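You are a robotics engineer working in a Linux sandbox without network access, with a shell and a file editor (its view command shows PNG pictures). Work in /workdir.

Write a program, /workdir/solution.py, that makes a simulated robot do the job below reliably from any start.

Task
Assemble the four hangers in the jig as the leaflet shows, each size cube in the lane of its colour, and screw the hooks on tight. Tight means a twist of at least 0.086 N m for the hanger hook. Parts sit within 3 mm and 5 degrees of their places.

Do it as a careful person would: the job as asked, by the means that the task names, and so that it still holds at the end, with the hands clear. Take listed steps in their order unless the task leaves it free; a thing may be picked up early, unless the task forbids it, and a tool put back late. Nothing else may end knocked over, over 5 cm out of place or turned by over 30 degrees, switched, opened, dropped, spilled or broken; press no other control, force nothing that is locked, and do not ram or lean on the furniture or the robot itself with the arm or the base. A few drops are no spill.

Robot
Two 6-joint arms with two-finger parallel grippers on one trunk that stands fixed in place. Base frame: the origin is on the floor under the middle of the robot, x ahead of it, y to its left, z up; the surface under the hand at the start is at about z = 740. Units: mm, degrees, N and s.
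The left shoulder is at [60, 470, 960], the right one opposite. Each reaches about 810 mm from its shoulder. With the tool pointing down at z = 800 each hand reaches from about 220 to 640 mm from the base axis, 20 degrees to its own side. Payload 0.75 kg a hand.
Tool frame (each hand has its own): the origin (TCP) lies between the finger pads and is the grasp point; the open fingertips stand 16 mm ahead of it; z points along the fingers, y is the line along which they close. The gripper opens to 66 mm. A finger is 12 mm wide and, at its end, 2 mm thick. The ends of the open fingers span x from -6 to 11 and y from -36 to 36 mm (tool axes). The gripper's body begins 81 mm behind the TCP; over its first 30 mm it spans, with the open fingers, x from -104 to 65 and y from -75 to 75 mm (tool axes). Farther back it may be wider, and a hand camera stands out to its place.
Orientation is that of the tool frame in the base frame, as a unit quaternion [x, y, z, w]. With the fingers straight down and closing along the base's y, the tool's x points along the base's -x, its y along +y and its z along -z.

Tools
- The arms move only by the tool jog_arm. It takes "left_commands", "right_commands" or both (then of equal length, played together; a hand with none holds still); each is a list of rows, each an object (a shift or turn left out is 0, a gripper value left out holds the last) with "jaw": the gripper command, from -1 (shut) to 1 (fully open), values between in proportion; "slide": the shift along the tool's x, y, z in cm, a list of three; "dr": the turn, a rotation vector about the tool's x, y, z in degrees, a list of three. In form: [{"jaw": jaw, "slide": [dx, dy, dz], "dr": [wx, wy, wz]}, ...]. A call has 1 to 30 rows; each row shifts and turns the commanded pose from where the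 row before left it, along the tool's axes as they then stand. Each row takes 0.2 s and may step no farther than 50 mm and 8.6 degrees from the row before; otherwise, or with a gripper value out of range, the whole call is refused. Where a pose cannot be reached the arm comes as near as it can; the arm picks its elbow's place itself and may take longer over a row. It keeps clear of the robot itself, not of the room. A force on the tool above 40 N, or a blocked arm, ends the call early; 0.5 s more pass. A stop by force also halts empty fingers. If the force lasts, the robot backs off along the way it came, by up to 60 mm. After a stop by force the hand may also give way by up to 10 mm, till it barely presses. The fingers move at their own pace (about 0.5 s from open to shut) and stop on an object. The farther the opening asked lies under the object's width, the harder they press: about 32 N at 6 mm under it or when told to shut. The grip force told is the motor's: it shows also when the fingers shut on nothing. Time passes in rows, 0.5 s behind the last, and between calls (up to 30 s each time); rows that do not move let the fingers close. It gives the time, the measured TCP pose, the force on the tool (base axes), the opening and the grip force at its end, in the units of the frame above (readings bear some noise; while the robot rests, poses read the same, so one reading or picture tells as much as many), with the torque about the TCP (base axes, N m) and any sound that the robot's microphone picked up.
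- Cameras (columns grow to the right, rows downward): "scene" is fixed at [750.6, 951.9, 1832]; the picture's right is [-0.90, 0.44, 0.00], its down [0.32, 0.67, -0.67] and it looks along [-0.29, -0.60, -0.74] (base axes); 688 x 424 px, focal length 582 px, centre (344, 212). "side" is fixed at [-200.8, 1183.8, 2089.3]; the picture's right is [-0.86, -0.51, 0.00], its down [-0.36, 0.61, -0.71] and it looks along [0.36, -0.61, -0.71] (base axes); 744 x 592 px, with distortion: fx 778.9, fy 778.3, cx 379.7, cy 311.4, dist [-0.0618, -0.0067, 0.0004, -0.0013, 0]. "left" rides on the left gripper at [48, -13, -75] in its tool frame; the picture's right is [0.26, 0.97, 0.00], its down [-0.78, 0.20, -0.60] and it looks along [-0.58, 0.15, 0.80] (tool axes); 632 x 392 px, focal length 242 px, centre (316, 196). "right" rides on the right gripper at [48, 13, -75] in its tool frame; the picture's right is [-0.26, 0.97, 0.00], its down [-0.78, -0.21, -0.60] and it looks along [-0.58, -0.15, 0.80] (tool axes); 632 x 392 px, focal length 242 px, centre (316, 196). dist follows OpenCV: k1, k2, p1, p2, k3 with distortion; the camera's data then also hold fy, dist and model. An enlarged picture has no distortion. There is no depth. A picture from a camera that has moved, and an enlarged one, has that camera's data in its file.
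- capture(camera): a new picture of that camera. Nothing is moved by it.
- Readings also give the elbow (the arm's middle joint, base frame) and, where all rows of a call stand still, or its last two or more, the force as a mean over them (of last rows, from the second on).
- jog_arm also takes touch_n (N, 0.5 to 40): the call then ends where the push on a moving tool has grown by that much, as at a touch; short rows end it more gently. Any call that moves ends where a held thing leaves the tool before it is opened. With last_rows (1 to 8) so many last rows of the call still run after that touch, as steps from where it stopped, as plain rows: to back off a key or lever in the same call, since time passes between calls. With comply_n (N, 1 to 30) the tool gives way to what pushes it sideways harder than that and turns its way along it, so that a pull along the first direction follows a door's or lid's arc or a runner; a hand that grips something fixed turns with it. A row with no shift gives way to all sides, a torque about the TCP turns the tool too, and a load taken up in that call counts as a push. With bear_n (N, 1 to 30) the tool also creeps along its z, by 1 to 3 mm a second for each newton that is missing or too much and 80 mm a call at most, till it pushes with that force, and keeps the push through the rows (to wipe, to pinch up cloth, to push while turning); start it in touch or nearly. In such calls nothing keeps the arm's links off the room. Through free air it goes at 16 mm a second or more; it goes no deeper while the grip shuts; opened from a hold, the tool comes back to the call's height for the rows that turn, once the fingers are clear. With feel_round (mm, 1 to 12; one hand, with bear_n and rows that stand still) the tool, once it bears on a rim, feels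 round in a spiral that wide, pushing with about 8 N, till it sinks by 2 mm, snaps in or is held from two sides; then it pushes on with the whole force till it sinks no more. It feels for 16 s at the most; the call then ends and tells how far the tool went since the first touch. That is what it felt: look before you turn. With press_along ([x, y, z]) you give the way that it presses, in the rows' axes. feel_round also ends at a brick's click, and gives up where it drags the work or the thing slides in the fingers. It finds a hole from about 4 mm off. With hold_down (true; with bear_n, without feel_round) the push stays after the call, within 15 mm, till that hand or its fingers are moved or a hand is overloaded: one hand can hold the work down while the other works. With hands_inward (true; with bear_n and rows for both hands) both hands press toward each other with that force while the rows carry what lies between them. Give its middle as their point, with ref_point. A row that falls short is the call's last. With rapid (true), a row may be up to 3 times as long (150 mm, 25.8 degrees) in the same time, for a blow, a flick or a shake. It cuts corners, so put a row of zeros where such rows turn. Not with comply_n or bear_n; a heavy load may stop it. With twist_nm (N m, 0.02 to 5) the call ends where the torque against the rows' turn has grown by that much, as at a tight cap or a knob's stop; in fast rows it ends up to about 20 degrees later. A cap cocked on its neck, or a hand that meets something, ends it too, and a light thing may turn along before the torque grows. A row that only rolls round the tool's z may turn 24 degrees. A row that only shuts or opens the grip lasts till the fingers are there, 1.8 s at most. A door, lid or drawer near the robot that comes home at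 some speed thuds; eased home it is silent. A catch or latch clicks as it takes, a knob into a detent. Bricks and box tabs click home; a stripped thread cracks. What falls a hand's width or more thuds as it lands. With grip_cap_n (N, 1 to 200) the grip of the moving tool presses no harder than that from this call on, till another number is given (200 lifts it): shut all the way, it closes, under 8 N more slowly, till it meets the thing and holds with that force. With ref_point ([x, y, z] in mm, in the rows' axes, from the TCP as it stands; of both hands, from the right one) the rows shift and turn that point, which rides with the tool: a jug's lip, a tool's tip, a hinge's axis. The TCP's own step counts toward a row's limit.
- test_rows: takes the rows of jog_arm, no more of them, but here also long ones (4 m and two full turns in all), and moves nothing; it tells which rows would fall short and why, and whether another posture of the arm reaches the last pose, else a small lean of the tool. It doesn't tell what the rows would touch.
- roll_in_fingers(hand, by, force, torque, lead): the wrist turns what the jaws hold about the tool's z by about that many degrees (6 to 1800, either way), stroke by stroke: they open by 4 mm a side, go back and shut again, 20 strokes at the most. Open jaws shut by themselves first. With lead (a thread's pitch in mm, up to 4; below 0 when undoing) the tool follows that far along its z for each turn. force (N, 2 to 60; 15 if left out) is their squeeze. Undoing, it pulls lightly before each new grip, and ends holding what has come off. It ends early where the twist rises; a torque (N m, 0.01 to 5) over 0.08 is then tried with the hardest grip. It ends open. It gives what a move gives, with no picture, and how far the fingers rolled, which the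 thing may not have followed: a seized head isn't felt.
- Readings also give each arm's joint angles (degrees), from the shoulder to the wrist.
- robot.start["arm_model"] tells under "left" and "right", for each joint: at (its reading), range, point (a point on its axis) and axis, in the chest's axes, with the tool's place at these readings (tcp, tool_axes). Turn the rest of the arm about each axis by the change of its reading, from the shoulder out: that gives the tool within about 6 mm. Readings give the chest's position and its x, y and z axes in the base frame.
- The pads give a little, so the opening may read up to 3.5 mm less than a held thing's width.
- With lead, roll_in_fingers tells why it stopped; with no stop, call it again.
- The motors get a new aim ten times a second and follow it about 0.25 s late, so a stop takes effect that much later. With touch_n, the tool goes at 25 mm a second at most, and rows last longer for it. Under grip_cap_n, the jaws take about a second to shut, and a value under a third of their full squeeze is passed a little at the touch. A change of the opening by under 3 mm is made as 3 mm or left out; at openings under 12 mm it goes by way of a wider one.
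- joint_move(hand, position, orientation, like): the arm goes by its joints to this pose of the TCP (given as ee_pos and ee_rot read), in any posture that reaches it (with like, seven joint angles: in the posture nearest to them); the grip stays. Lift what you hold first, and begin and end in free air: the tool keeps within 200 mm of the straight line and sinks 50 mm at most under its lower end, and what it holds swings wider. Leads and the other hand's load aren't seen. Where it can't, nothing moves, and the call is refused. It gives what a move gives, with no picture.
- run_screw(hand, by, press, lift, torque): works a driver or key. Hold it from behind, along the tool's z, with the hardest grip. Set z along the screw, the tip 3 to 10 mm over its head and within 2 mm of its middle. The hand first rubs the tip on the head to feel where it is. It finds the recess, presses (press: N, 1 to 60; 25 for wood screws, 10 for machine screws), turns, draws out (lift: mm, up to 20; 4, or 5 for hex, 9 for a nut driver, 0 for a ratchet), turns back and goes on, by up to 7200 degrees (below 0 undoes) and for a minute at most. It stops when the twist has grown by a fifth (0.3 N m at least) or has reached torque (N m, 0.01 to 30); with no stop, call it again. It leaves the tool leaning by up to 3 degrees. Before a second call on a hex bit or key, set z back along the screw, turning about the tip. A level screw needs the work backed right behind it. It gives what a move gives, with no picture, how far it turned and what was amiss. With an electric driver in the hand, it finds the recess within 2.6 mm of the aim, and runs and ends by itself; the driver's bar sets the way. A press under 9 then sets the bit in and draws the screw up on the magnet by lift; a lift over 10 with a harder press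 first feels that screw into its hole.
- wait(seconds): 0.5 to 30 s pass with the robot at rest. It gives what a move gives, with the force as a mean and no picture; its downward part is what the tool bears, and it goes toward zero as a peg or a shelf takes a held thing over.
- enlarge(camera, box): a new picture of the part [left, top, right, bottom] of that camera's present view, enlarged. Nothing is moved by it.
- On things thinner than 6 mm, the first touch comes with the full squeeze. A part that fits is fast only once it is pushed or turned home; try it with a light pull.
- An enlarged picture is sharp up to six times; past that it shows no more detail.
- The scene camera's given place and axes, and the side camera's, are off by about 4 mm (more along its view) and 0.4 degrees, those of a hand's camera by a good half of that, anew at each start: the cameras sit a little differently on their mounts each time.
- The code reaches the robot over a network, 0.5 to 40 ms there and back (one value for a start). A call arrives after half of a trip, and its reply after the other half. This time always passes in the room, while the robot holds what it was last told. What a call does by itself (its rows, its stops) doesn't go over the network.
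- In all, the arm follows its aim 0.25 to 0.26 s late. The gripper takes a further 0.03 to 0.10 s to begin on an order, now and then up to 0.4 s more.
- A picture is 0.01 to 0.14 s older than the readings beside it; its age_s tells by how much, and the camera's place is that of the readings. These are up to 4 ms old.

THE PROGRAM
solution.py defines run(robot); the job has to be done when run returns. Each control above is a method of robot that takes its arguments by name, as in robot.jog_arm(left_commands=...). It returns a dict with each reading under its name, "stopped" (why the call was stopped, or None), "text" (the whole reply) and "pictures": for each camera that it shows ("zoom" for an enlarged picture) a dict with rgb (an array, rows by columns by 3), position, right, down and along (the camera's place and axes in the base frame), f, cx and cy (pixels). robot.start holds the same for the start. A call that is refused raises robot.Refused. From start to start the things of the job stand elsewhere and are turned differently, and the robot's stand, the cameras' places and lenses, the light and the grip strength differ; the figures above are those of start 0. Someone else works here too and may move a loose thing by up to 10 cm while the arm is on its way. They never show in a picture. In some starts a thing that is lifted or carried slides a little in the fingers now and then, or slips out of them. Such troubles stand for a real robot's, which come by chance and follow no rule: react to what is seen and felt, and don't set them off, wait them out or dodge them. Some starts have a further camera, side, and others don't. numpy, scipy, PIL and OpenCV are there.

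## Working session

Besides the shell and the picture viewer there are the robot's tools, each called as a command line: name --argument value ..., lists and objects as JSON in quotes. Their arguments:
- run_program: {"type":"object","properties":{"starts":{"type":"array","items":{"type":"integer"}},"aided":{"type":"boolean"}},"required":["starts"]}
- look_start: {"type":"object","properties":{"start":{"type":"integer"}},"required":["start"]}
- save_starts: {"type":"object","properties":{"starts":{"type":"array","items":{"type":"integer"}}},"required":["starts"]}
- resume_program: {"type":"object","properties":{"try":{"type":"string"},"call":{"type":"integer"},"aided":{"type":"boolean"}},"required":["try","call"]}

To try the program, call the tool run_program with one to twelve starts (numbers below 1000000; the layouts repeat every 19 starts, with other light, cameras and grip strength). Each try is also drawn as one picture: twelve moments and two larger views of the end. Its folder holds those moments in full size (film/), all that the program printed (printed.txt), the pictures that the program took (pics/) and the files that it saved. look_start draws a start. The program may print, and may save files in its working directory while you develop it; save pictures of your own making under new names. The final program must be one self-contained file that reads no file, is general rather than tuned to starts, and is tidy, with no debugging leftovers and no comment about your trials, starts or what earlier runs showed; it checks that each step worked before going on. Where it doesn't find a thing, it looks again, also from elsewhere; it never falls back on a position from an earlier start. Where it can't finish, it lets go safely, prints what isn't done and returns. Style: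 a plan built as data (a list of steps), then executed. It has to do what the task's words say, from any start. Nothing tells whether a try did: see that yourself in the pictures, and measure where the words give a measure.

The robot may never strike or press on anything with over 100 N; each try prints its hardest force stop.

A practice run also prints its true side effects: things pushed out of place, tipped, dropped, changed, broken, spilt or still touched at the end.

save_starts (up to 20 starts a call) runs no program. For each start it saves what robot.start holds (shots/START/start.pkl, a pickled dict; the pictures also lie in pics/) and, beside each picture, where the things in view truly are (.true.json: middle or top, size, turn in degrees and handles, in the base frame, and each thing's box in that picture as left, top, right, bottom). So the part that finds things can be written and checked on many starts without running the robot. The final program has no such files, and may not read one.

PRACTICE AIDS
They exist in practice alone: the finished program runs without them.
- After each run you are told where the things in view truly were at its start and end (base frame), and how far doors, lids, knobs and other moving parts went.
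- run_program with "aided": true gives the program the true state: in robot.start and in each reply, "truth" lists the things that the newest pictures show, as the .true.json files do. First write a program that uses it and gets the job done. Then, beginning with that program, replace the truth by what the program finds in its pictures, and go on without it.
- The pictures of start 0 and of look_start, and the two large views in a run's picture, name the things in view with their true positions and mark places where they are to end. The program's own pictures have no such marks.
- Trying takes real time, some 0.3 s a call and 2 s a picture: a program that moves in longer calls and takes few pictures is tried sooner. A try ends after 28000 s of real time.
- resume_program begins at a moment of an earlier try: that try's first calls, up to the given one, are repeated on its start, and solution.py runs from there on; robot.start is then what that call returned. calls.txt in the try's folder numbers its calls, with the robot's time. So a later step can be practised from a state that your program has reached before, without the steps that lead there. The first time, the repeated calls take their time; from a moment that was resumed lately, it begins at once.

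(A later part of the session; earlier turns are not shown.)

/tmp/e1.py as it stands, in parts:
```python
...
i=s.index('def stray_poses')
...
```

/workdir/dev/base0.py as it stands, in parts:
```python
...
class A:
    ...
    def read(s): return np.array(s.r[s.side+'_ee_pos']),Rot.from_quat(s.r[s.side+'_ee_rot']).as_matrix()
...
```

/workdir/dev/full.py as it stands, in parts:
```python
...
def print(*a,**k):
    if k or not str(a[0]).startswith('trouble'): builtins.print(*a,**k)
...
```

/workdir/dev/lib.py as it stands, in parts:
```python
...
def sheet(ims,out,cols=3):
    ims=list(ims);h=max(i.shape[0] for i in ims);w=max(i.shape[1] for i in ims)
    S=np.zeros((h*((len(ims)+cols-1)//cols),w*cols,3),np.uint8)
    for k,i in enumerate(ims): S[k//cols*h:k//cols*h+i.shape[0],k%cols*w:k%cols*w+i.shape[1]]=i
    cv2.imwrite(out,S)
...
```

run_program --starts '[1000,1001,1002,1003,1004,1005,1006,1007,1008,1009]' --aided false

```text
start 1000: the program ran to its end; ended at 4017 s after 2213 calls; force stops 0; side effects: hg hook0 is still touched; picture: runs/060_start1000/film.png
truly, at the start (base frame, mm): hanger jig middle [415.0, 30.0, 771.0], turned -90.0 degrees; hanger bar middle [385.0, 333.0, 799.0], turned -90.0 degrees; hanger yoke middle [385.0, -273.0, 781.0], turned -90.0 degrees; red size cube middle [608.0, 376.0, 748.0], turned -35.0 degrees; hanger bar middle [440.0, 333.0, 799.0], turned -90.0 degrees; hanger yoke middle [440.0, -273.0, 781.0], turned -90.0 degrees; yellow size cube middle [234.0, 322.0, 748.0], turned 94.0 degrees; hanger bar middle [495.0, 333.0, 799.0], turned -90.0 degrees; hanger yoke middle [495.0, -273.0, 781.0], turned -90.0 degrees; green size cube middle [642.0, 305.0, 748.0], turned 90.0 degrees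; hanger bar middle [550.0, 333.0, 799.0], turned -90.0 degrees; hanger yoke middle [550.0, -273.0, 781.0], turned -90.0 degrees; blue size cube middle [328.0, 378.0, 760.0], turned -112.0 degrees; hanger hook middle [305.0, -175.0, 789.0], turned 0.0 degrees; hanger hook middle [305.0, -243.0, 789.0], turned 0.0 degrees; hanger hook middle [305.0, -311.0, 789.0], turned 0.0 degrees
truly, at the end (base frame, mm): hanger jig middle [405.0, 60.0, 776.0], turned -78.0 degrees; hanger bar middle [302.0, 37.0, 817.0], turned -78.0 degrees; hanger yoke middle [370.0, 52.0, 811.0], turned -78.0 degrees; red size cube middle [302.0, 35.0, 848.0], turned -121.0 degrees; hanger bar middle [370.0, 52.0, 818.0], turned -78.0 degrees; hanger yoke middle [302.0, 36.0, 811.0], turned 102.0 degrees; yellow size cube middle [370.0, 52.0, 848.0], turned 10.0 degrees; hanger bar middle [439.0, 66.0, 818.0], turned -78.0 degrees; hanger yoke middle [219.0, 58.0, 777.0], turned -90.0 degrees; green size cube middle [404.0, 53.0, 779.0], turned -115.0 degrees; hanger bar middle [215.0, 59.0, 782.0], turned -90.0 degrees; hanger yoke middle [439.0, 66.0, 812.0], turned -78.0 degrees; blue size cube middle [197.0, 58.0, 807.0], turned -91.0 degrees; hanger hook middle [170.0, 59.0, 843.0], turned 172.0 degrees; hanger hook middle [325.0, 94.0, 777.0], turned -161.0 degrees; hanger hook middle [439.0, 64.0, 894.0], turned 87.0 degrees
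trouble at "fit the yoke in the yellow lane": the yoke has slid in the fingers
trouble at "fit the yoke in the red lane": the right arm was stopped: stopped in row 12 (right hand): the held thing left the tool; the commanded pose is now the measured one
trouble at letting go: the yoke slipped out of the fingers
trouble at "screw the hook tight in the blue lane": the hook was not on its stud
trouble at "screw the hook tight in the blue lane": the stud is not to be seen
trouble at letting go: the right arm was stopped: stopped in row 11 (right hand): the held thing left the tool; the commanded pose is now the measured one
trouble at letting go: the hook slipped out of the fingers
trouble at "screw the hook tight in the blue lane": the hook lies another way round
trouble at "screw the hook tight in the blue lane": the hook lies another way round
trouble at "screw the hook tight in the blue lane": the jaws shut to 0 mm, not on the hook
trouble at "screw the hook tight in the blue lane": the stud is not to be seen
trouble at "screw the hook tight in the blue lane": the stud is not to be seen
trouble at "screw the hook tight in the green lane": the cube is not to be seen under its hook
trouble at "screw the hook tight in the green lane": the cube is not to be seen under its hook
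trouble at "screw the hook tight in the green lane": the cube is not to be seen under its hook
trouble at "screw the hook tight in the green lane": the cube is not to be seen under its hook
trouble at "screw the hook tight in the green lane": the cube is not to be seen under its hook
trouble at "screw the hook tight in the green lane": the cube is not to be seen under its hook
trouble at "screw the hook tight in the green lane": the cube is not to be seen under its hook
trouble at "fit the hook in the red lane": no loose hook is to be seen
not done: screw the hook tight in the blue lane
not done: screw the hook tight in the green lane
not done: fit the hook in the red lane
not done: screw the hook tight in the red lane

start 1001: the program ran to its end; ended at 1757 s after 1192 calls; force stops 0; side effects: none; picture: runs/060_start1001/film.png
truly, at the start (base frame, mm): hanger jig middle [515.0, -70.0, 771.0], turned -90.0 degrees; hanger bar middle [485.0, 233.0, 799.0], turned -90.0 degrees; hanger yoke middle [485.0, -373.0, 781.0], turned -90.0 degrees; red size cube middle [391.0, 325.0, 760.0], turned -179.0 degrees; hanger bar middle [540.0, 233.0, 799.0], turned -90.0 degrees; hanger yoke middle [540.0, -373.0, 781.0], turned -90.0 degrees; yellow size cube middle [374.0, 188.0, 760.0], turned 113.0 degrees; hanger bar middle [595.0, 233.0, 799.0], turned -90.0 degrees; hanger yoke middle [595.0, -373.0, 781.0], turned -90.0 degrees; green size cube middle [361.0, 338.0, 760.0], turned 83.0 degrees; hanger bar middle [650.0, 233.0, 799.0], turned -90.0 degrees; hanger yoke middle [650.0, -373.0, 781.0], turned -90.0 degrees; blue size cube middle [409.0, 427.0, 748.0], turned -164.0 degrees; hanger hook middle [405.0, -275.0, 789.0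], turned 0.0 degrees; hanger hook middle [405.0, -343.0, 789.0], turned 0.0 degrees; hanger hook middle [405.0, -411.0, 789.0], turned 0.0 degrees
truly, at the end (base frame, mm): hanger jig middle [503.0, -73.0, 771.0], turned -95.0 degrees; hanger bar middle [398.0, -65.0, 813.0], turned -95.0 degrees; hanger yoke middle [468.0, -70.0, 807.0], turned -95.0 degrees; red size cube middle [399.0, -65.0, 844.0], turned -92.0 degrees; hanger bar middle [468.0, -70.0, 813.0], turned -95.0 degrees; hanger yoke middle [538.0, -76.0, 807.0], turned -95.0 degrees; yellow size cube middle [469.0, -70.0, 844.0], turned 173.0 degrees; hanger bar middle [538.0, -76.0, 813.0], turned -95.0 degrees; hanger yoke middle [607.0, -82.0, 807.0], turned -95.0 degrees; green size cube middle [538.0, -76.0, 844.0], turned 85.0 degrees; hanger bar middle [608.0, -81.0, 813.0], turned -95.0 degrees; hanger yoke middle [399.0, -65.0, 807.0], turned -95.0 degrees; blue size cube middle [608.0, -81.0, 844.0], turned 176.0 degrees; hanger hook middle [468.0, -70.0, 889.0], turned -38.0 degrees; hanger hook middle [398.0, -65.0, 889.0], turned -46.0 degrees; hanger hook middle [538.0, -76.0, 889.0], turned -147.0 degrees
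done: four hangers assembled, hooks tight

start 1002: the program ran to its end; ended at 1591 s after 1071 calls; force stops 0; side effects: none; picture: runs/060_start1002/film.png
truly, at the start (base frame, mm): hanger jig middle [426.0, -94.0, 771.0], turned 90.0 degrees; hanger bar middle [385.0, 183.0, 799.0], turned -90.0 degrees; hanger yoke middle [385.0, -423.0, 781.0], turned -90.0 degrees; red size cube middle [264.0, 369.0, 748.0], turned -176.0 degrees; hanger bar middle [440.0, 183.0, 799.0], turned -90.0 degrees; hanger yoke middle [440.0, -423.0, 781.0], turned -90.0 degrees; yellow size cube middle [338.0, 335.0, 748.0], turned -160.0 degrees; hanger bar middle [495.0, 183.0, 799.0], turned -90.0 degrees; hanger yoke middle [495.0, -423.0, 781.0], turned -90.0 degrees; green size cube middle [236.0, 163.0, 748.0], turned 30.0 degrees; hanger bar middle [550.0, 183.0, 799.0], turned -90.0 degrees; hanger yoke middle [550.0, -423.0, 781.0], turned -90.0 degrees; blue size cube middle [604.0, 254.0, 748.0], turned -112.0 degrees; hanger hook middle [305.0, -325.0, 789.0], turned 0.0 degrees; hanger hook middle [305.0, -393.0, 789.0], turned 0.0 degrees; hanger hook middle [305.0, -461.0, 789.0], turned 0.0 degrees
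truly, at the end (base frame, mm): hanger jig middle [426.0, -94.0, 771.0], turned 90.0 degrees; hanger bar middle [531.0, -92.0, 813.0], turned -90.0 degrees; hanger yoke middle [321.0, -94.0, 807.0], turned -90.0 degrees; red size cube middle [532.0, -92.0, 844.0], turned 179.0 degrees; hanger bar middle [391.0, -93.0, 813.0], turned -90.0 degrees; hanger yoke middle [461.0, -93.0, 807.0], turned -90.0 degrees; yellow size cube middle [461.0, -92.0, 844.0], turned 88.0 degrees; hanger bar middle [321.0, -94.0, 813.0], turned -90.0 degrees; hanger yoke middle [391.0, -93.0, 807.0], turned -90.0 degrees; green size cube middle [392.0, -93.0, 844.0], turned 90.0 degrees; hanger bar middle [461.0, -93.0, 813.0], turned -90.0 degrees; hanger yoke middle [531.0, -92.0, 807.0], turned -90.0 degrees; blue size cube middle [322.0, -94.0, 844.0], turned -179.0 degrees; hanger hook middle [461.0, -93.0, 889.0], turned -140.0 degrees; hanger hook middle [391.0, -94.0, 889.0], turned -127.0 degrees; hanger hook middle [321.0, -94.0, 889.0], turned -141.0 degrees
trouble at "fit the hook in the blue lane": the hook lies another way round
done: four hangers assembled, hooks tight

start 1003: the program ran to its end; ended at 1649 s after 1127 calls; force stops 0; side effects: none; picture: runs/060_start1003/film.png
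truly, at the start (base frame, mm): hanger jig middle [465.0, -20.0, 771.0], turned -90.0 degrees; hanger bar middle [435.0, 283.0, 799.0], turned -90.0 degrees; hanger yoke middle [435.0, -323.0, 781.0], turned -90.0 degrees; red size cube middle [361.0, 175.0, 760.0], turned -149.0 degrees; hanger bar middle [490.0, 283.0, 799.0], turned -90.0 degrees; hanger yoke middle [490.0, -323.0, 781.0], turned -90.0 degrees; yellow size cube middle [403.0, 326.0, 760.0], turned 68.0 degrees; hanger bar middle [545.0, 283.0, 799.0], turned -90.0 degrees; hanger yoke middle [545.0, -323.0, 781.0], turned -90.0 degrees; green size cube middle [386.0, 376.0, 760.0], turned -6.0 degrees; hanger bar middle [600.0, 283.0, 799.0], turned -90.0 degrees; hanger yoke middle [600.0, -323.0, 781.0], turned -90.0 degrees; blue size cube middle [322.0, 174.0, 760.0], turned 28.0 degrees; hanger hook middle [355.0, -225.0, 789.0], turned 0.0 degrees; hanger hook middle [355.0, -293.0, 789.0], turned 0.0 degrees; hanger hook middle [355.0, -361.0, 789.0], turned 0.0 degrees
truly, at the end (base frame, mm): hanger jig middle [465.0, -20.0, 771.0], turned -90.0 degrees; hanger bar middle [360.0, -20.0, 813.0], turned -90.0 degrees; hanger yoke middle [430.0, -19.0, 807.0], turned -90.0 degrees; red size cube middle [360.0, -19.0, 844.0], turned -91.0 degrees; hanger bar middle [570.0, -20.0, 813.0], turned -90.0 degrees; hanger yoke middle [360.0, -20.0, 807.0], turned -90.0 degrees; yellow size cube middle [431.0, -19.0, 844.0], turned 92.0 degrees; hanger bar middle [430.0, -19.0, 813.0], turned -90.0 degrees; hanger yoke middle [570.0, -20.0, 807.0], turned -90.0 degrees; green size cube middle [500.0, -19.0, 844.0], turned 0.0 degrees; hanger bar middle [500.0, -19.0, 813.0], turned -90.0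 degrees; hanger yoke middle [500.0, -20.0, 807.0], turned -90.0 degrees; blue size cube middle [570.0, -19.0, 844.0], turned 89.0 degrees; hanger hook middle [570.0, -20.0, 889.0], turned -10.0 degrees; hanger hook middle [360.0, -20.0, 889.0], turned -66.0 degrees; hanger hook middle [500.0, -19.0, 889.0], turned -147.0 degrees
done: four hangers assembled, hooks tight

start 1004: the program ran to its end; ended at 1976 s after 1326 calls; force stops 0; side effects: none; picture: runs/060_start1004/film.png
truly, at the start (base frame, mm): hanger jig middle [465.0, -120.0, 771.0], turned -90.0 degrees; hanger bar middle [435.0, 183.0, 799.0], turned -90.0 degrees; hanger yoke middle [435.0, -423.0, 781.0], turned -90.0 degrees; red size cube middle [340.0, 196.0, 760.0], turned 165.0 degrees; hanger bar middle [490.0, 183.0, 799.0], turned -90.0 degrees; hanger yoke middle [490.0, -423.0, 781.0], turned -90.0 degrees; yellow size cube middle [354.0, 357.0, 748.0], turned -156.0 degrees; hanger bar middle [545.0, 183.0, 799.0], turned -90.0 degrees; hanger yoke middle [545.0, -423.0, 781.0], turned -90.0 degrees; green size cube middle [296.0, 336.0, 748.0], turned -2.0 degrees; hanger bar middle [600.0, 183.0, 799.0], turned -90.0 degrees; hanger yoke middle [600.0, -423.0, 781.0], turned -90.0 degrees; blue size cube middle [440.0, 351.0, 748.0], turned 39.0 degrees; hanger hook middle [355.0, -325.0, 789.0], turned 0.0 degrees; hanger hook middle [355.0, -393.0, 789.0], turned 0.0 degrees; hanger hook middle [355.0, -461.0, 789.0], turned 0.0 degrees
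truly, at the end (base frame, mm): hanger jig middle [465.0, -120.0, 771.0], turned -90.0 degrees; hanger bar middle [430.0, -119.0, 813.0], turned -90.0 degrees; hanger yoke middle [360.0, -120.0, 807.0], turned -90.0 degrees; red size cube middle [361.0, -120.0, 844.0], turned 179.0 degrees; hanger bar middle [360.0, -119.0, 813.0], turned -90.0 degrees; hanger yoke middle [501.0, -120.0, 807.0], turned -90.0 degrees; yellow size cube middle [430.0, -119.0, 844.0], turned -91.0 degrees; hanger bar middle [500.0, -120.0, 813.0], turned -90.0 degrees; hanger yoke middle [430.0, -120.0, 807.0], turned -90.0 degrees; green size cube middle [501.0, -119.0, 844.0], turned 91.0 degrees; hanger bar middle [570.0, -120.0, 813.0], turned -90.0 degrees; hanger yoke middle [570.0, -120.0, 807.0], turned -90.0 degrees; blue size cube middle [570.0, -120.0, 844.0], turned 91.0 degrees; hanger hook middle [431.0, -120.0, 889.0], turned -43.0 degrees; hanger hook middle [361.0, -119.0, 889.0], turned -16.0 degrees; hanger hook middle [500.0, -120.0, 889.0], turned -139.0 degrees
trouble at "fit the bar in the green lane": the bar has slid in the fingers
trouble at "fit the bar in the green lane": the bar does not go into its place
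done: four hangers assembled, hooks tight

start 1005: the program ran to its end; ended at 1797 s after 1255 calls; force stops 0; side effects: none; picture: runs/060_start1005/film.png
truly, at the start (base frame, mm): hanger jig middle [465.0, -20.0, 771.0], turned -90.0 degrees; hanger bar middle [435.0, 283.0, 799.0], turned -90.0 degrees; hanger yoke middle [435.0, -323.0, 781.0], turned -90.0 degrees; red size cube middle [322.0, 214.0, 760.0], turned 51.0 degrees; hanger bar middle [490.0, 283.0, 799.0], turned -90.0 degrees; hanger yoke middle [490.0, -323.0, 781.0], turned -90.0 degrees; yellow size cube middle [404.0, 282.0, 760.0], turned -121.0 degrees; hanger bar middle [545.0, 283.0, 799.0], turned -90.0 degrees; hanger yoke middle [545.0, -323.0, 781.0], turned -90.0 degrees; green size cube middle [647.0, 311.0, 748.0], turned 160.0 degrees; hanger bar middle [600.0, 283.0, 799.0], turned -90.0 degrees; hanger yoke middle [600.0, -323.0, 781.0], turned -90.0 degrees; blue size cube middle [323.0, 339.0, 760.0], turned -70.0 degrees; hanger hook middle [355.0, -225.0, 789.0], turned 0.0 degrees; hanger hook middle [355.0, -293.0, 789.0], turned 0.0 degrees; hanger hook middle [355.0, -361.0, 789.0], turned 0.0 degrees
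truly, at the end (base frame, mm): hanger jig middle [465.0, -19.0, 771.0], turned -90.0 degrees; hanger bar middle [360.0, -19.0, 813.0], turned -90.0 degrees; hanger yoke middle [360.0, -19.0, 807.0], turned -90.0 degrees; red size cube middle [360.0, -18.0, 844.0], turned 90.0 degrees; hanger bar middle [430.0, -19.0, 813.0], turned -90.0 degrees; hanger yoke middle [430.0, -19.0, 807.0], turned -90.0 degrees; yellow size cube middle [430.0, -18.0, 844.0], turned 180.0 degrees; hanger bar middle [500.0, -19.0, 813.0], turned -90.0 degrees; hanger yoke middle [570.0, -19.0, 807.0], turned -90.0 degrees; green size cube middle [500.0, -18.0, 844.0], turned 89.0 degrees; hanger bar middle [570.0, -19.0, 813.0], turned -90.0 degrees; hanger yoke middle [500.0, -19.0, 807.0], turned -90.0 degrees; blue size cube middle [569.0, -19.0, 844.0], turned 89.0 degrees; hanger hook middle [570.0, -19.0, 889.0], turned -17.0 degrees; hanger hook middle [360.0, -19.0, 889.0], turned -116.0 degrees; hanger hook middle [430.0, -19.0, 889.0], turned -137.0 degrees
trouble at "fit the bar in the blue lane": the bar has slid in the fingers
trouble at "fit the yoke in the green lane": the right arm was stopped: stopped in row 7 (right hand): the held thing left the tool; the commanded pose is now the measured one
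trouble at letting go: the yoke slipped out of the fingers
trouble at "fit the hook in the yellow lane": the hook lies another way round
done: four hangers assembled, hooks tight

start 1006: the program ran to its end; ended at 1730 s after 1170 calls; force stops 0; side effects: none; picture: runs/060_start1006/film.png
truly, at the start (base frame, mm): hanger jig middle [516.0, 33.0, 771.0], turned -91.0 degrees; hanger bar middle [435.0, 333.0, 799.0], turned -90.0 degrees; hanger yoke middle [435.0, -273.0, 781.0], turned -90.0 degrees; red size cube middle [650.0, 391.0, 748.0], turned -63.0 degrees; hanger bar middle [490.0, 333.0, 799.0], turned -90.0 degrees; hanger yoke middle [490.0, -273.0, 781.0], turned -90.0 degrees; yellow size cube middle [373.0, 515.0, 748.0], turned -175.0 degrees; hanger bar middle [545.0, 333.0, 799.0], turned -90.0 degrees; hanger yoke middle [545.0, -273.0, 781.0], turned -90.0 degrees; green size cube middle [394.0, 453.0, 760.0], turned -111.0 degrees; hanger bar middle [600.0, 333.0, 799.0], turned -90.0 degrees; hanger yoke middle [600.0, -273.0, 781.0], turned -90.0 degrees; blue size cube middle [641.0, 323.0, 748.0], turned 52.0 degrees; hanger hook middle [355.0, -175.0, 789.0], turned 0.0 degrees; hanger hook middle [355.0, -243.0, 789.0], turned 0.0 degrees; hanger hook middle [355.0, -311.0, 789.0], turned 0.0 degrees
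truly, at the end (base frame, mm): hanger jig middle [492.0, 33.0, 771.0], turned -102.0 degrees; hanger bar middle [458.0, 40.0, 813.0], turned -102.0 degrees; hanger yoke middle [594.0, 11.0, 807.0], turned -102.0 degrees; red size cube middle [390.0, 55.0, 844.0], turned -104.0 degrees; hanger bar middle [389.0, 54.0, 813.0], turned -102.0 degrees; hanger yoke middle [389.0, 54.0, 807.0], turned -102.0 degrees; yellow size cube middle [458.0, 40.0, 844.0], turned -100.0 degrees; hanger bar middle [526.0, 25.0, 813.0], turned -102.0 degrees; hanger yoke middle [458.0, 40.0, 807.0], turned -102.0 degrees; green size cube middle [525.0, 25.0, 844.0], turned 169.0 degrees; hanger bar middle [595.0, 11.0, 813.0], turned -102.0 degrees; hanger yoke middle [526.0, 25.0, 807.0], turned -102.0 degrees; blue size cube middle [595.0, 12.0, 844.0], turned 77.0 degrees; hanger hook middle [595.0, 11.0, 889.0], turned 9.0 degrees; hanger hook middle [526.0, 25.0, 889.0], turned -3.0 degrees; hanger hook middle [458.0, 40.0, 889.0], turned -146.0 degrees
trouble at "fit the hook in the yellow lane": the hook lies another way round
done: four hangers assembled, hooks tight

start 1007: the program ran to its end; ended at 1463 s after 1016 calls; force stops 0; side effects: none; picture: runs/060_start1007/film.png
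truly, at the start (base frame, mm): hanger jig middle [454.0, -40.0, 771.0], turned -88.0 degrees; hanger bar middle [435.0, 283.0, 799.0], turned -90.0 degrees; hanger yoke middle [435.0, -323.0, 781.0], turned -90.0 degrees; red size cube middle [382.0, 469.0, 748.0], turned 131.0 degrees; hanger bar middle [490.0, 283.0, 799.0], turned -90.0 degrees; hanger yoke middle [490.0, -323.0, 781.0], turned -90.0 degrees; yellow size cube middle [395.0, 380.0, 760.0], turned -56.0 degrees; hanger bar middle [545.0, 283.0, 799.0], turned -90.0 degrees; hanger yoke middle [545.0, -323.0, 781.0], turned -90.0 degrees; green size cube middle [389.0, 310.0, 760.0], turned -170.0 degrees; hanger bar middle [600.0, 283.0, 799.0], turned -90.0 degrees; hanger yoke middle [600.0, -323.0, 781.0], turned -90.0 degrees; blue size cube middle [359.0, 398.0, 760.0], turned 12.0 degrees; hanger hook middle [355.0, -225.0, 789.0], turned 0.0 degrees; hanger hook middle [355.0, -293.0, 789.0], turned 0.0 degrees; hanger hook middle [355.0, -361.0, 789.0], turned 0.0 degrees
truly, at the end (base frame, mm): hanger jig middle [454.0, -40.0, 771.0], turned -88.0 degrees; hanger bar middle [349.0, -44.0, 813.0], turned -88.0 degrees; hanger yoke middle [419.0, -41.0, 807.0], turned -88.0 degrees; red size cube middle [349.0, -43.0, 844.0], turned -176.0 degrees; hanger bar middle [419.0, -41.0, 813.0], turned -88.0 degrees; hanger yoke middle [349.0, -44.0, 807.0], turned -88.0 degrees; yellow size cube middle [419.0, -40.0, 844.0], turned 2.0 degrees; hanger bar middle [489.0, -38.0, 813.0], turned -88.0 degrees; hanger yoke middle [559.0, -36.0, 807.0], turned -88.0 degrees; green size cube middle [489.0, -39.0, 844.0], turned -88.0 degrees; hanger bar middle [559.0, -35.0, 813.0], turned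 -88.0 degrees; hanger yoke middle [489.0, -39.0, 807.0], turned -88.0 degrees; blue size cube middle [558.0, -36.0, 844.0], turned 2.0 degrees; hanger hook middle [559.0, -35.0, 889.0], turned -16.0 degrees; hanger hook middle [419.0, -41.0, 889.0], turned -26.0 degrees; hanger hook middle [349.0, -44.0, 889.0], turned -48.0 degrees
trouble at "fit the hook in the yellow lane": the hook lies another way round
trouble at "fit the hook in the yellow lane": the hook lies another way round
done: four hangers assembled, hooks tight

start 1008: the program ran to its end; ended at 1397 s after 982 calls; force stops 0; side effects: none; picture: runs/060_start1008/film.png
truly, at the start (base frame, mm): hanger jig middle [415.0, -20.0, 771.0], turned -90.0 degrees; hanger bar middle [385.0, 283.0, 799.0], turned -90.0 degrees; hanger yoke middle [385.0, -323.0, 781.0], turned -90.0 degrees; red size cube middle [341.0, 361.0, 760.0], turned -84.0 degrees; hanger bar middle [440.0, 283.0, 799.0], turned -90.0 degrees; hanger yoke middle [440.0, -323.0, 781.0], turned -90.0 degrees; yellow size cube middle [326.0, 310.0, 760.0], turned -126.0 degrees; hanger bar middle [495.0, 283.0, 799.0], turned -90.0 degrees; hanger yoke middle [495.0, -323.0, 781.0], turned -90.0 degrees; green size cube middle [287.0, 229.0, 760.0], turned -132.0 degrees; hanger bar middle [550.0, 283.0, 799.0], turned -90.0 degrees; hanger yoke middle [550.0, -323.0, 781.0], turned -90.0 degrees; blue size cube middle [344.0, 462.0, 748.0], turned 84.0 degrees; hanger hook middle [305.0, -225.0, 789.0], turned 0.0 degrees; hanger hook middle [305.0, -293.0, 789.0], turned 0.0 degrees; hanger hook middle [305.0, -361.0, 789.0], turned 0.0 degrees
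truly, at the end (base frame, mm): hanger jig middle [415.0, -20.0, 771.0], turned -90.0 degrees; hanger bar middle [310.0, -19.0, 813.0], turned -90.0 degrees; hanger yoke middle [450.0, -19.0, 807.0], turned -90.0 degrees; red size cube middle [310.0, -19.0, 844.0], turned -88.0 degrees; hanger bar middle [380.0, -19.0, 813.0], turned -90.0 degrees; hanger yoke middle [380.0, -19.0, 807.0], turned -90.0 degrees; yellow size cube middle [380.0, -19.0, 844.0], turned -91.0 degrees; hanger bar middle [450.0, -19.0, 813.0], turned -90.0 degrees; hanger yoke middle [310.0, -19.0, 807.0], turned -90.0 degrees; green size cube middle [451.0, -19.0, 844.0], turned -90.0 degrees; hanger bar middle [520.0, -20.0, 813.0], turned -90.0 degrees; hanger yoke middle [520.0, -20.0, 807.0], turned -90.0 degrees; blue size cube middle [520.0, -19.0, 844.0], turned 89.0 degrees; hanger hook middle [380.0, -20.0, 889.0], turned -31.0 degrees; hanger hook middle [310.0, -20.0, 889.0], turned -18.0 degrees; hanger hook middle [450.0, -20.0, 889.0], turned -135.0 degrees
done: four hangers assembled, hooks tight

start 1009: the program ran to its end; ended at 1731 s after 1152 calls; force stops 0; side effects: none; picture: runs/060_start1009/film.png
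truly, at the start (base frame, mm): hanger jig middle [479.0, -53.0, 771.0], turned 180.0 degrees; hanger bar middle [435.0, 283.0, 799.0], turned -90.0 degrees; hanger yoke middle [435.0, -323.0, 781.0], turned -90.0 degrees; red size cube middle [343.0, 449.0, 748.0], turned -108.0 degrees; hanger bar middle [490.0, 283.0, 799.0], turned -90.0 degrees; hanger yoke middle [490.0, -323.0, 781.0], turned -90.0 degrees; yellow size cube middle [421.0, 435.0, 748.0], turned 122.0 degrees; hanger bar middle [545.0, 283.0, 799.0], turned -90.0 degrees; hanger yoke middle [545.0, -323.0, 781.0], turned -90.0 degrees; green size cube middle [310.0, 394.0, 760.0], turned -144.0 degrees; hanger bar middle [600.0, 283.0, 799.0], turned -90.0 degrees; hanger yoke middle [600.0, -323.0, 781.0], turned -90.0 degrees; blue size cube middle [375.0, 300.0, 760.0], turned -79.0 degrees; hanger hook middle [355.0, -225.0, 789.0], turned 0.0 degrees; hanger hook middle [355.0, -293.0, 789.0], turned 0.0 degrees; hanger hook middle [355.0, -361.0, 789.0], turned 0.0 degrees
truly, at the end (base frame, mm): hanger jig middle [480.0, -53.0, 771.0], turned 180.0 degrees; hanger bar middle [479.0, -88.0, 813.0], turned 180.0 degrees; hanger yoke middle [479.0, -88.0, 807.0], turned 0.0 degrees; red size cube middle [480.0, 52.0, 844.0], turned -89.0 degrees; hanger bar middle [479.0, -158.0, 813.0], turned 180.0 degrees; hanger yoke middle [479.0, 52.0, 807.0], turned 180.0 degrees; yellow size cube middle [481.0, -18.0, 844.0], turned -92.0 degrees; hanger bar middle [480.0, 52.0, 813.0], turned 180.0 degrees; hanger yoke middle [480.0, -18.0, 807.0], turned 0.0 degrees; green size cube middle [480.0, -88.0, 844.0], turned -92.0 degrees; hanger bar middle [480.0, -18.0, 813.0], turned 180.0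 degrees; hanger yoke middle [480.0, -158.0, 807.0], turned 0.0 degrees; blue size cube middle [480.0, -157.0, 844.0], turned -90.0 degrees; hanger hook middle [480.0, 52.0, 889.0], turned -7.0 degrees; hanger hook middle [479.0, -88.0, 889.0], turned -144.0 degrees; hanger hook middle [479.0, -158.0, 889.0], turned -93.0 degrees
done: four hangers assembled, hooks tight
```

View /workdir/runs/060_start1000/film.png

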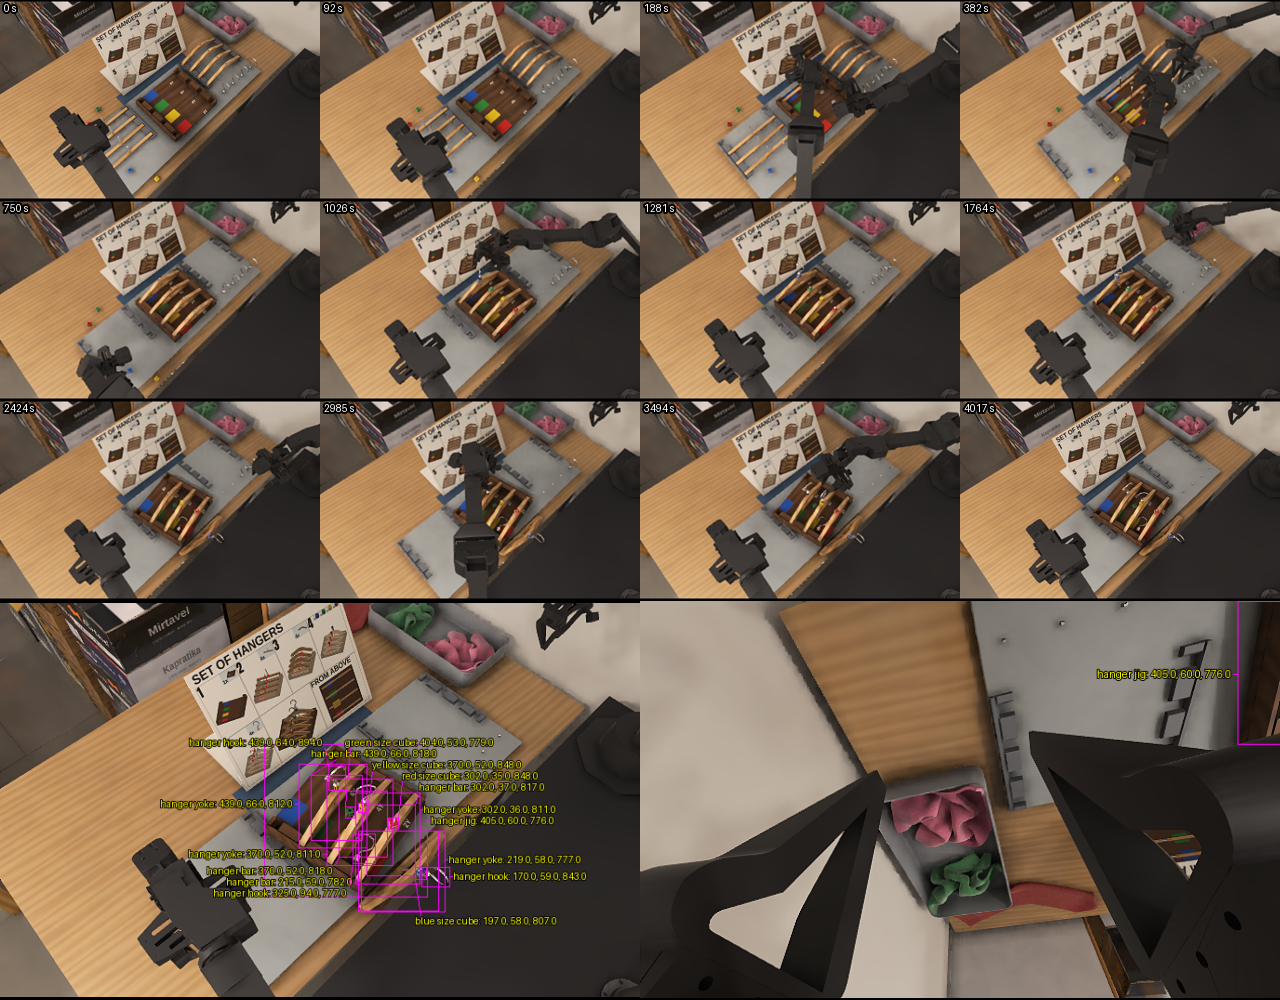

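```bash
cd /workdir/runs/060_start1000 && ls && ls film pics | head -40 && ls pics | wc -l && head -5 calls.txt && grep -n -i "stop\|left the\|refus\|thud\|sound" calls.txt | head -40
```

```text
calls.txt
film
film.png
pics
printed.txt
solution.py
film:
00_0s.png
01_92s.png
02_188s.png
03_382s.png
04_750s.png
05_1026s.png
06_1281s.png
07_1764s.png
08_2424s.png
09_2985s.png
10_3494s.png
11_4017s.png

pics:
000_left.json
000_left.png
000_right.json
000_right.png
000_scene.json
000_scene.png
000_side.json
000_side.png
007_right.json
007_right.png
010_right.json
010_right.png
012_right.json
012_right.png
015_right.json
015_right.png
018_right.json
018_right.png
020_right.json
020_right.png
023_right.json
023_right.png
025_right.json
025_right.png
029_left.json
1448
1 1.7 s jog_arm
2 2.5 s joint_move
3 4.6 s jog_arm
4 5.4 s joint_move
5 9.2 s jog_arm
```

```bash
cd /workdir/runs/060_start1000 && awk '$2>985 && $2<1330' calls.txt | awk '{printf "%s:%s:%s ", $1,int($2),substr($4,1,3)}' | fold -w 200; ls pics | awk -F_ '$1>680 && $1<900' | grep png | tr '\n' ' '
```

```text
666:985:jog 667:985:enl 668:985:cap 669:986:jog 670:988:jog 671:988:enl 672:988:cap 673:993:jog 674:994:jog 675:994:jog 676:995:jog 677:996:jog 678:997:jog 679:999:jog 680:1001:jog 681:1001:jog 682:10
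02:jog 683:1004:jog 684:1006:jog 685:1008:jog 686:1010:jog 687:1012:jog 688:1013:jog 689:1016:jog 690:1017:jog 691:1018:jog 692:1018:jog 693:1021:jog 694:1022:jog 695:1025:jog 696:1026:jog 697:1026:jo
g 698:1027:jog 699:1030:jog 700:1030:jog 701:1033:jog 702:1035:jog 703:1037:jog 704:1038:jog 705:1041:jog 706:1042:jog 707:1044:jog 708:1045:jog 709:1048:jog 710:1049:jog 711:1050:jog 712:1051:jog 713
:1053:jog 714:1054:jog 715:1057:jog 716:1058:jog 717:1060:jog 718:1062:jog 719:1064:jog 720:1065:jog 721:1068:jog 722:1069:jog 723:1072:jog 724:1073:jog 725:1075:jog 726:1077:jog 727:1080:jog 728:1081
:jog 729:1082:jog 730:1083:jog 731:1083:jog 732:1086:jog 733:1087:jog 734:1090:jog 735:1091:jog 736:1094:jog 737:1095:jog 738:1097:jog 739:1098:jog 740:1099:jog 741:1100:jog 742:1101:jog 743:1102:jog 
744:1103:jog 745:1104:jog 746:1104:jog 747:1106:jog 748:1107:jog 749:1109:jog 750:1110:jog 751:1111:jog 752:1112:jog 753:1113:jog 754:1114:jog 755:1115:jog 756:1116:jog 757:1116:jog 758:1117:jog 759:1
119:jog 760:1121:jog 761:1123:jog 762:1125:jog 763:1126:jog 764:1126:jog 765:1127:jog 766:1128:jog 767:1128:jog 768:1131:jog 769:1132:jog 770:1133:jog 771:1134:jog 772:1135:jog 773:1137:jog 774:1138:j
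og 775:1139:jog 776:1140:jog 777:1142:jog 778:1144:jog 779:1145:jog 780:1146:jog 781:1147:jog 782:1149:jog 783:1150:jog 784:1151:jog 785:1151:enl 786:1151:cap 787:1161:jog 788:1162:jog 789:1167:jog 79
0:1167:cap 791:1169:jog 792:1169:cap 793:1172:jog 794:1172:cap 795:1174:jog 796:1174:cap 797:1176:jog 798:1176:cap 799:1179:jog 800:1179:cap 801:1191:jog 802:1194:jog 803:1194:enl 804:1197:jog 805:119
7:enl 806:1203:jog 807:1204:jog 808:1204:enl 809:1210:jog 810:1211:jog 811:1211:jog 812:1215:jog 813:1215:enl 814:1218:jog 815:1218:enl 816:1225:jog 817:1226:jog 818:1226:enl 819:1233:jog 820:1234:jog
 821:1235:jog 822:1240:jog 823:1240:cap 824:1243:jog 825:1244:cap 826:1247:jog 827:1247:cap 828:1251:jog 829:1251:cap 830:1255:jog 831:1255:cap 832:1258:jog 833:1258:cap 834:1260:jog 835:1260:cap 836:
1280:jog 837:1281:jog 838:1282:jog 839:1283:jog 840:1283:jog 841:1288:jog 842:1288:cap 843:1290:jog 844:1290:cap 845:1292:jog 846:1292:cap 847:1296:jog 848:1296:cap 849:1298:jog 850:1298:cap 851:1318:
jog 852:1318:jog 853:1322:jog 854:1322:enl 855:1328:jog 856:1328:enl 681_right.png 683_zoom.png 684_right.png 689_zoom.png 690_right.png 693_zoom.png 694_right.png 696_zoom.png 698_zoom.png 700_zoom.png 701_right.png 720_zoom.png 721_right.png 724_zoom.png 725_right.png 841_zoom.png 842_right.png 846_left.png 848_left.png 850_left.png 852_left.png 854_left.png 856_left.png 859_zoom.png 861_zoom.png 865_zoom.png 870_zoom.png 872_zoom.png 875_zoom.png 880_left.png 882_left.png 884_left.png 886_left.png 888_left.png 890_left.png 892_left.png 
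```

```bash
cd /workdir && cat dev/lib.py | head -80; cat sum.sh
```

```text
import glob,pickle,json,sys,time,os
from PIL import Image
for _f in sorted(glob.glob('/workdir/src/*.py')): exec(compile(open(_f).read(),_f,'exec'))
np.set_printoptions(precision=2,suppress=True,linewidth=180)
def loadpic(p):
    c=json.load(open(p[:-4]+'.json'));c['rgb']=np.array(Image.open(p).convert('RGB'));return c
def overlay(view,items,scale=1,gamma=1):
    im=cv2.resize((255*(view.rgb[...,::-1]/255)**gamma).astype(np.uint8),None,fx=scale,fy=scale,interpolation=cv2.INTER_CUBIC)
    for it in items:
        pieces,T=it[:2];col=it[2] if len(it)>2 else (255,0,255)
        P,n,o=outline(view,pieces,T,5/scale);P=P[~Obstacles([view.fingers]).hide(view.eye,apply(T,P))]
        for p in view.project(apply(T,P)): cv2.circle(im,tuple(np.round((p+.5)*scale-.5).astype(int)),0 if scale<2 else 1,col,-1)
    return im
def sheet(ims,out,cols=3):
    ims=list(ims);h=max(i.shape[0] for i in ims);w=max(i.shape[1] for i in ims)
    S=np.zeros((h*((len(ims)+cols-1)//cols),w*cols,3),np.uint8)
    for k,i in enumerate(ims): S[k//cols*h:k//cols*h+i.shape[0],k%cols*w:k%cols*w+i.shape[1]]=i
    cv2.imwrite(out,S)
def view_of(s):
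    return View(dict(rgb=s['rgb'],f=s['f'],cx=s['c'][0],cy=s['c'][1]),s['pose'],Thing('f',s['tcp'],pieces=finger_pieces(s['opening']+(1.5 if 1<s['opening']<17 else 0))))
def shots(run): return pickle.load(open(f'/workdir/runs/{run}/shots.pkl','rb'))
def rectify(v,T,xs,ys,res=.5):
    X,Y=np.meshgrid(np.arange(*xs,res),np.arange(*ys,res));P=apply(T,np.stack([X,Y,0*X],-1))
    im=sample(v.rgb,v.project(P));im[v.depth(P)<10]=0;return im[::-1,:,::-1].astype(np.uint8).copy()
def ticks(im,xs,ys,res,step=10):
    H=im.shape[0]
    for x in range(int(math.ceil(xs[0]/step))*step,int(xs[1]),step):
        for y in range(int(math.ceil(ys[0]/step))*step,int(ys[1]),step):
            p=(int(round((x-xs[0])/res)),H-1-int(round((y-ys[0])/res)));cv2.circle(im,p,1,(255,0,255) if x%50 or y%50 else (255,255,0),-1)
            if x%50==0 and y%50==0: cv2.putText(im,f'{x},{y}',(p[0]+2,p[1]-2),0,.35,(255,0,0),1)
    return im
def shape_fit(sets,make,p0,names=None,spread=(3,1,3,3,4,3),rounds=3,show=True):
    """sets: list of (list of sights, H) ; make(p)->pieces. Joint fit of shape parameters and one nudge per set."""
    p=np.array(p0,float)
    for it in range(rounds):
        rowsA=[];rowsb=[];xs=[];info=[]
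        for k,(sights,H) in enumerate(sets):
            pcs=[q.moved(H) for q in make(p)];f=track(sights,pcs,spread);xs.append(f.nudge);info.append(f)
            for s in sights:
                v=s.view;T=nudged(s.pose,f.nudge)
                P,n,pa=outline(v,pcs,T,3);ok=~Obstacles([v.fingers,*s.screens]).hide(v.eye,apply(T,P));P,n,pa=P[ok],n[ok],pa[ok]
                if len(P)<5: continue
                px=v.project(apply(T,P));per=v.f/v.depth(apply(T,P))
                off,st=steps_across(v,px,n,pa,np.maximum(.6*per,2.5));j=np.argmax(st*np.exp(-.5*(off/np.maximum(.3*per,1)[:,None])**2),1)
                off=off[np.arange(len(j)),j];st=st[np.arange(len(j)),j]
                J=slopes(lambda y:(v.project(apply(nudged(s.pose,y),P))*n).sum(1),f.nudge)
                Jp=np.zeros((len(P),len(p)))
                for a in range(len(p)):
                    q=p.copy();q[a]+=.1;P2,n2,pa2=outline(v,[u.moved(H) for u in make(q)],T,.7);px2=v.project(apply(T,P2))
                    d=np.linalg.norm(px[:,None]-px2[None],axis=2)+100*(n@n2.T<.8)+100*(pa[:,None]!=pa2[None]);m=d.argmin(1)
                    Jp[:,a]=((px2[m]-px)*n).sum(1)/.1*(d.min(1)<8)
                w=np.sqrt(st/(1+(off/np.maximum(.15*per,.7))**2))/.7
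                A=np.zeros((len(P),len(p)+6*len(sets)));A[:,:len(p)]=Jp;A[:,len(p)+6*k:len(p)+6*k+6]=J
                rowsA.append(A*w[:,None]);rowsb.append(off*w)
        sp=np.r_[np.ones(len(p)),np.tile(np.array(spread)*[1,1,1,RAD,RAD,RAD],len(sets))]/2
        A=np.vstack(rowsA+[np.diag(1/sp)]);b=np.r_[np.concatenate(rowsb),np.r_[p0-p,-np.concatenate(xs)]/sp]
        d=np.linalg.lstsq(A,b,rcond=None)[0];p=p+d[:len(p)];sd=np.sqrt(np.diag(np.linalg.inv(A.T@A)))[:len(p)]*2
        if show: print(it,p,'+-',sd,'rms',np.sqrt(np.mean((b-A@d)**2)).round(2))
    for f in info: print('   ',f.nudge[:3],f.nudge[3:]/RAD,round(f.share,2))
    return p,info
def held_set(ss):
    return [Sight(view_of(s),s['tcp']@pose(p=(2.5,0,11))) for s in ss],inv(pose(p=(2.5,0,11)))@ss[0]['hold']
def fits(run):
    out={}
    with open(f'/workdir/runs/{run}/fits.pkl','rb') as f:
        while True:
            try: r=pickle.load(f)
            except EOFError: return out
            r['run']=run;out[r['n']]=r
def unfold(r):
    P=lambda ps:[Piece(*p) for p in ps];S=[]
    for s in r['sights']:
        v=View(dict(rgb=cv2.imread(f"/workdir/runs/{r['run']}/fit_{s['file']}"),f=s['f'],cx=s['c'][0],cy=s['c'][1]),s['cam'],Thing('f',s['fingers'][0],pieces=P(s['fingers'][1])))
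        S.append((LabelSight if s['label'] else Sight)(v,s['pose'],[Thing(k,T,pieces=p and P(p)) for k,T,p in s['screens']]))
    return S,P(r['pieces']),r['spread']
def draw(s,pcs,x,text='',before=True):
    v=s.view;im=v.rgb[...,::-1].astype(np.uint8).copy()
    for y,col in ((0*x,(255,200,0)),(x,(255,0,255)))[0 if before else 1:]:
        T=nudged(s.pose,y);P=apply(T,outline(v,pcs,T,5)[0])
        if len(P):
#!/bin/bash
# sum.sh RUN-PREFIX : troubles, skews and verdicts of a batch
for d in runs/$1_start*; do echo "== ${d#runs/}"; grep -E "TROUBLE|FAILED|NOT |SHORT|STUCK|DROPPED|ERROR|AGAIN|CROSSWISE" $d/log.txt | sed -E 's/^ *[0-9]+ +([0-9]+) f[0-9]+ +/\1 /; s/ +/ /g' | cut -c1-110 | awk '{k=$0; sub(/^[0-9]+ /,"",k); if(k!=p) printf "%s; ", $0; p=k} END{print ""}' | cut -c1-${2:-900}; grep SKEW $d/log.txt | awk '{printf "%s %s/%s ", substr($5,1,1),$6,$8} END{print ""}'; done
```

```bash
cd /workdir && python3 - <<'E'
exec(open('dev/lib.py').read())
d='runs/060_start1000/pics/'
ims=[cv2.resize(cv2.imread(d+f),(632,392)) if 'zoom' not in f else cv2.imread(d+f) for f in ['720_zoom.png','721_right.png','724_zoom.png','725_right.png','841_zoom.png','842_right.png']]
ims=[cv2.resize(i,(int(i.shape[1]*392/i.shape[0]),392)) for i in ims]
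sheet(ims,'/tmp/a.png',2)
E
```

```text
(no output)
```

View /tmp/a.png

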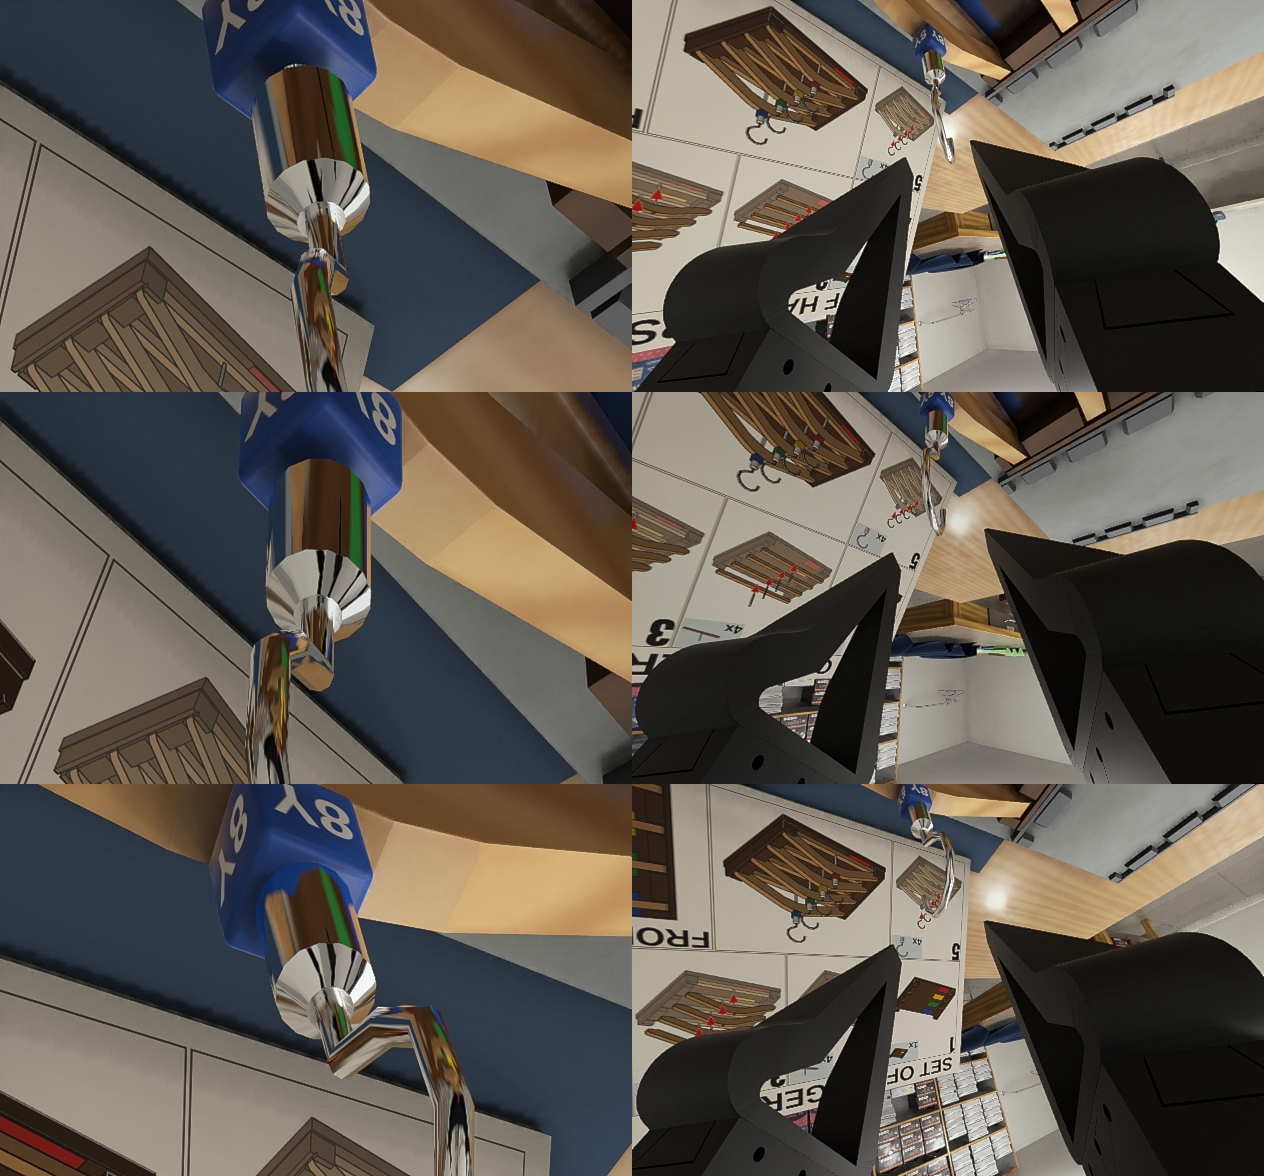

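```bash
cd /workdir && python3 - <<'E'
exec(open('dev/lib.py').read())
d='runs/060_start1000/film/'
ims=[cv2.imread(d+f) for f in ['00_0s.png','02_188s.png','04_750s.png','05_1026s.png','06_1281s.png','07_1764s.png']]
print(ims[0].shape)
h,w=ims[0].shape[:2]
ims=[cv2.resize(i[int(.2*h):int(.85*h),int(.3*w):int(.8*w)],(600,480),interpolation=cv2.INTER_CUBIC) for i in ims]
sheet(ims,'/tmp/a.png',3)
E
cat runs/060_start1000/pics/841_zoom.json; echo; cat runs/060_start1000/pics/724_zoom.json; echo; sed -n '/^def look/,/^$/p' src/30_sight.py; sed -n '/^class View/,/^def /p' src/30_sight.py | head -70
```

```text
(400, 640, 3)
{"position": [445.3, -24.2, 1000.0], "right": [-0.4691, 0.8585, 0.2071], "down": [0.3959, -0.0052, 0.9183], "along": [0.7894, 0.5128, -0.3374], "f": 1125.3, "cx": 445.5, "cy": 911.4, "age_s": 0.04}
{"position": [449.6, -37.0, 996.8], "right": [-0.7477, 0.6639, -0.0158], "down": [0.2024, 0.2504, 0.9467], "along": [0.6325, 0.7046, -0.3216], "f": 1123.7, "cx": 372.0, "cy": 891.6, "age_s": 0.024}
def look(arm, target=None, span=None):
    """A picture by the arm's camera; with a target, enlarged to show span (mm) round it."""
    picture, whole = None, arm.whole_view
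    if target is not None:
        seen = apply(inv(arm.tcp @ arm.lens), target)
        size = np.array(whole['rgb'].shape[1::-1])
        half = size / 2 * np.clip(span * whole['f'] / max(seen[2], 1) / size[1], 1 / 6, 1)
        middle = np.clip(seen[:2] / max(seen[2], 1) * whole['f'] + [whole['cx'], whole['cy']], half, size - half)
        if half[0] < 0.45 * size[0]:
            frame = np.r_[middle - half, middle + half].tolist()
            picture = arm.robot.enlarge(camera=arm.side, box=frame)['pictures']['zoom']
    picture = picture or arm.robot.capture(camera=arm.side)['pictures'][arm.side]
    return View(picture, arm.tcp @ arm.lens, arm.fingers(arm.tcp), arm.gains)

class View:
    """A picture with the true pose of its camera, and the fingers that stand in it."""

    def __init__(self, picture, T, fingers=None, gains=1.0):
        rgb = np.asarray(picture['rgb'], np.float32)
        self.rgb = np.minimum(rgb * (gains + (1 - gains) * ramp(rgb, 215, 255)), 255).astype(np.float32)
        self.f, self.centre = picture['f'], np.array([picture['cx'], picture['cy']]) - 0.5
        self.size = np.array(self.rgb.shape[1::-1])
        self.pose, self.fingers = T, fingers
        self.layers = {}

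    @property
    def eye(self):
        return self.pose[:3, 3]

    def depth(self, points):
        return (points - self.eye) @ self.pose[:3, 2]

    def project(self, points):
        seen = (points - self.eye) @ self.pose[:3, :3]
        return seen[..., :2] / np.maximum(seen[..., 2:], 1) * self.f + self.centre

    def rays(self, pixels):
        flat = (np.asarray(pixels, float) - self.centre) / self.f
        return np.concatenate([flat, np.ones_like(flat[..., :1])], -1) @ self.pose[:3, :3].T

    def shows(self, pixels, border=0):
        return ((pixels > border) & (pixels < self.size - 1 - border)).all(-1)

    def hit(self, pixels, z):
        """Where the pixels' rays meet the level plane at height z."""
        rays = self.rays(pixels)
        return self.eye + rays * ((z - self.eye[2]) / np.minimum(rays[..., 2:], -1e-3))

    def layer(self, name, make):
        if name not in self.layers:
            self.layers[name] = make()
        return self.layers[name]

    def blurred(self, sigma):
        return self.layer(sigma, lambda: cv2.GaussianBlur(self.rgb, (0, 0), sigma))

    def tint(self, paint):
        return self.layer(paint, lambda: tint(self.blurred(0.7), paint))


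def white_balance(view):
```

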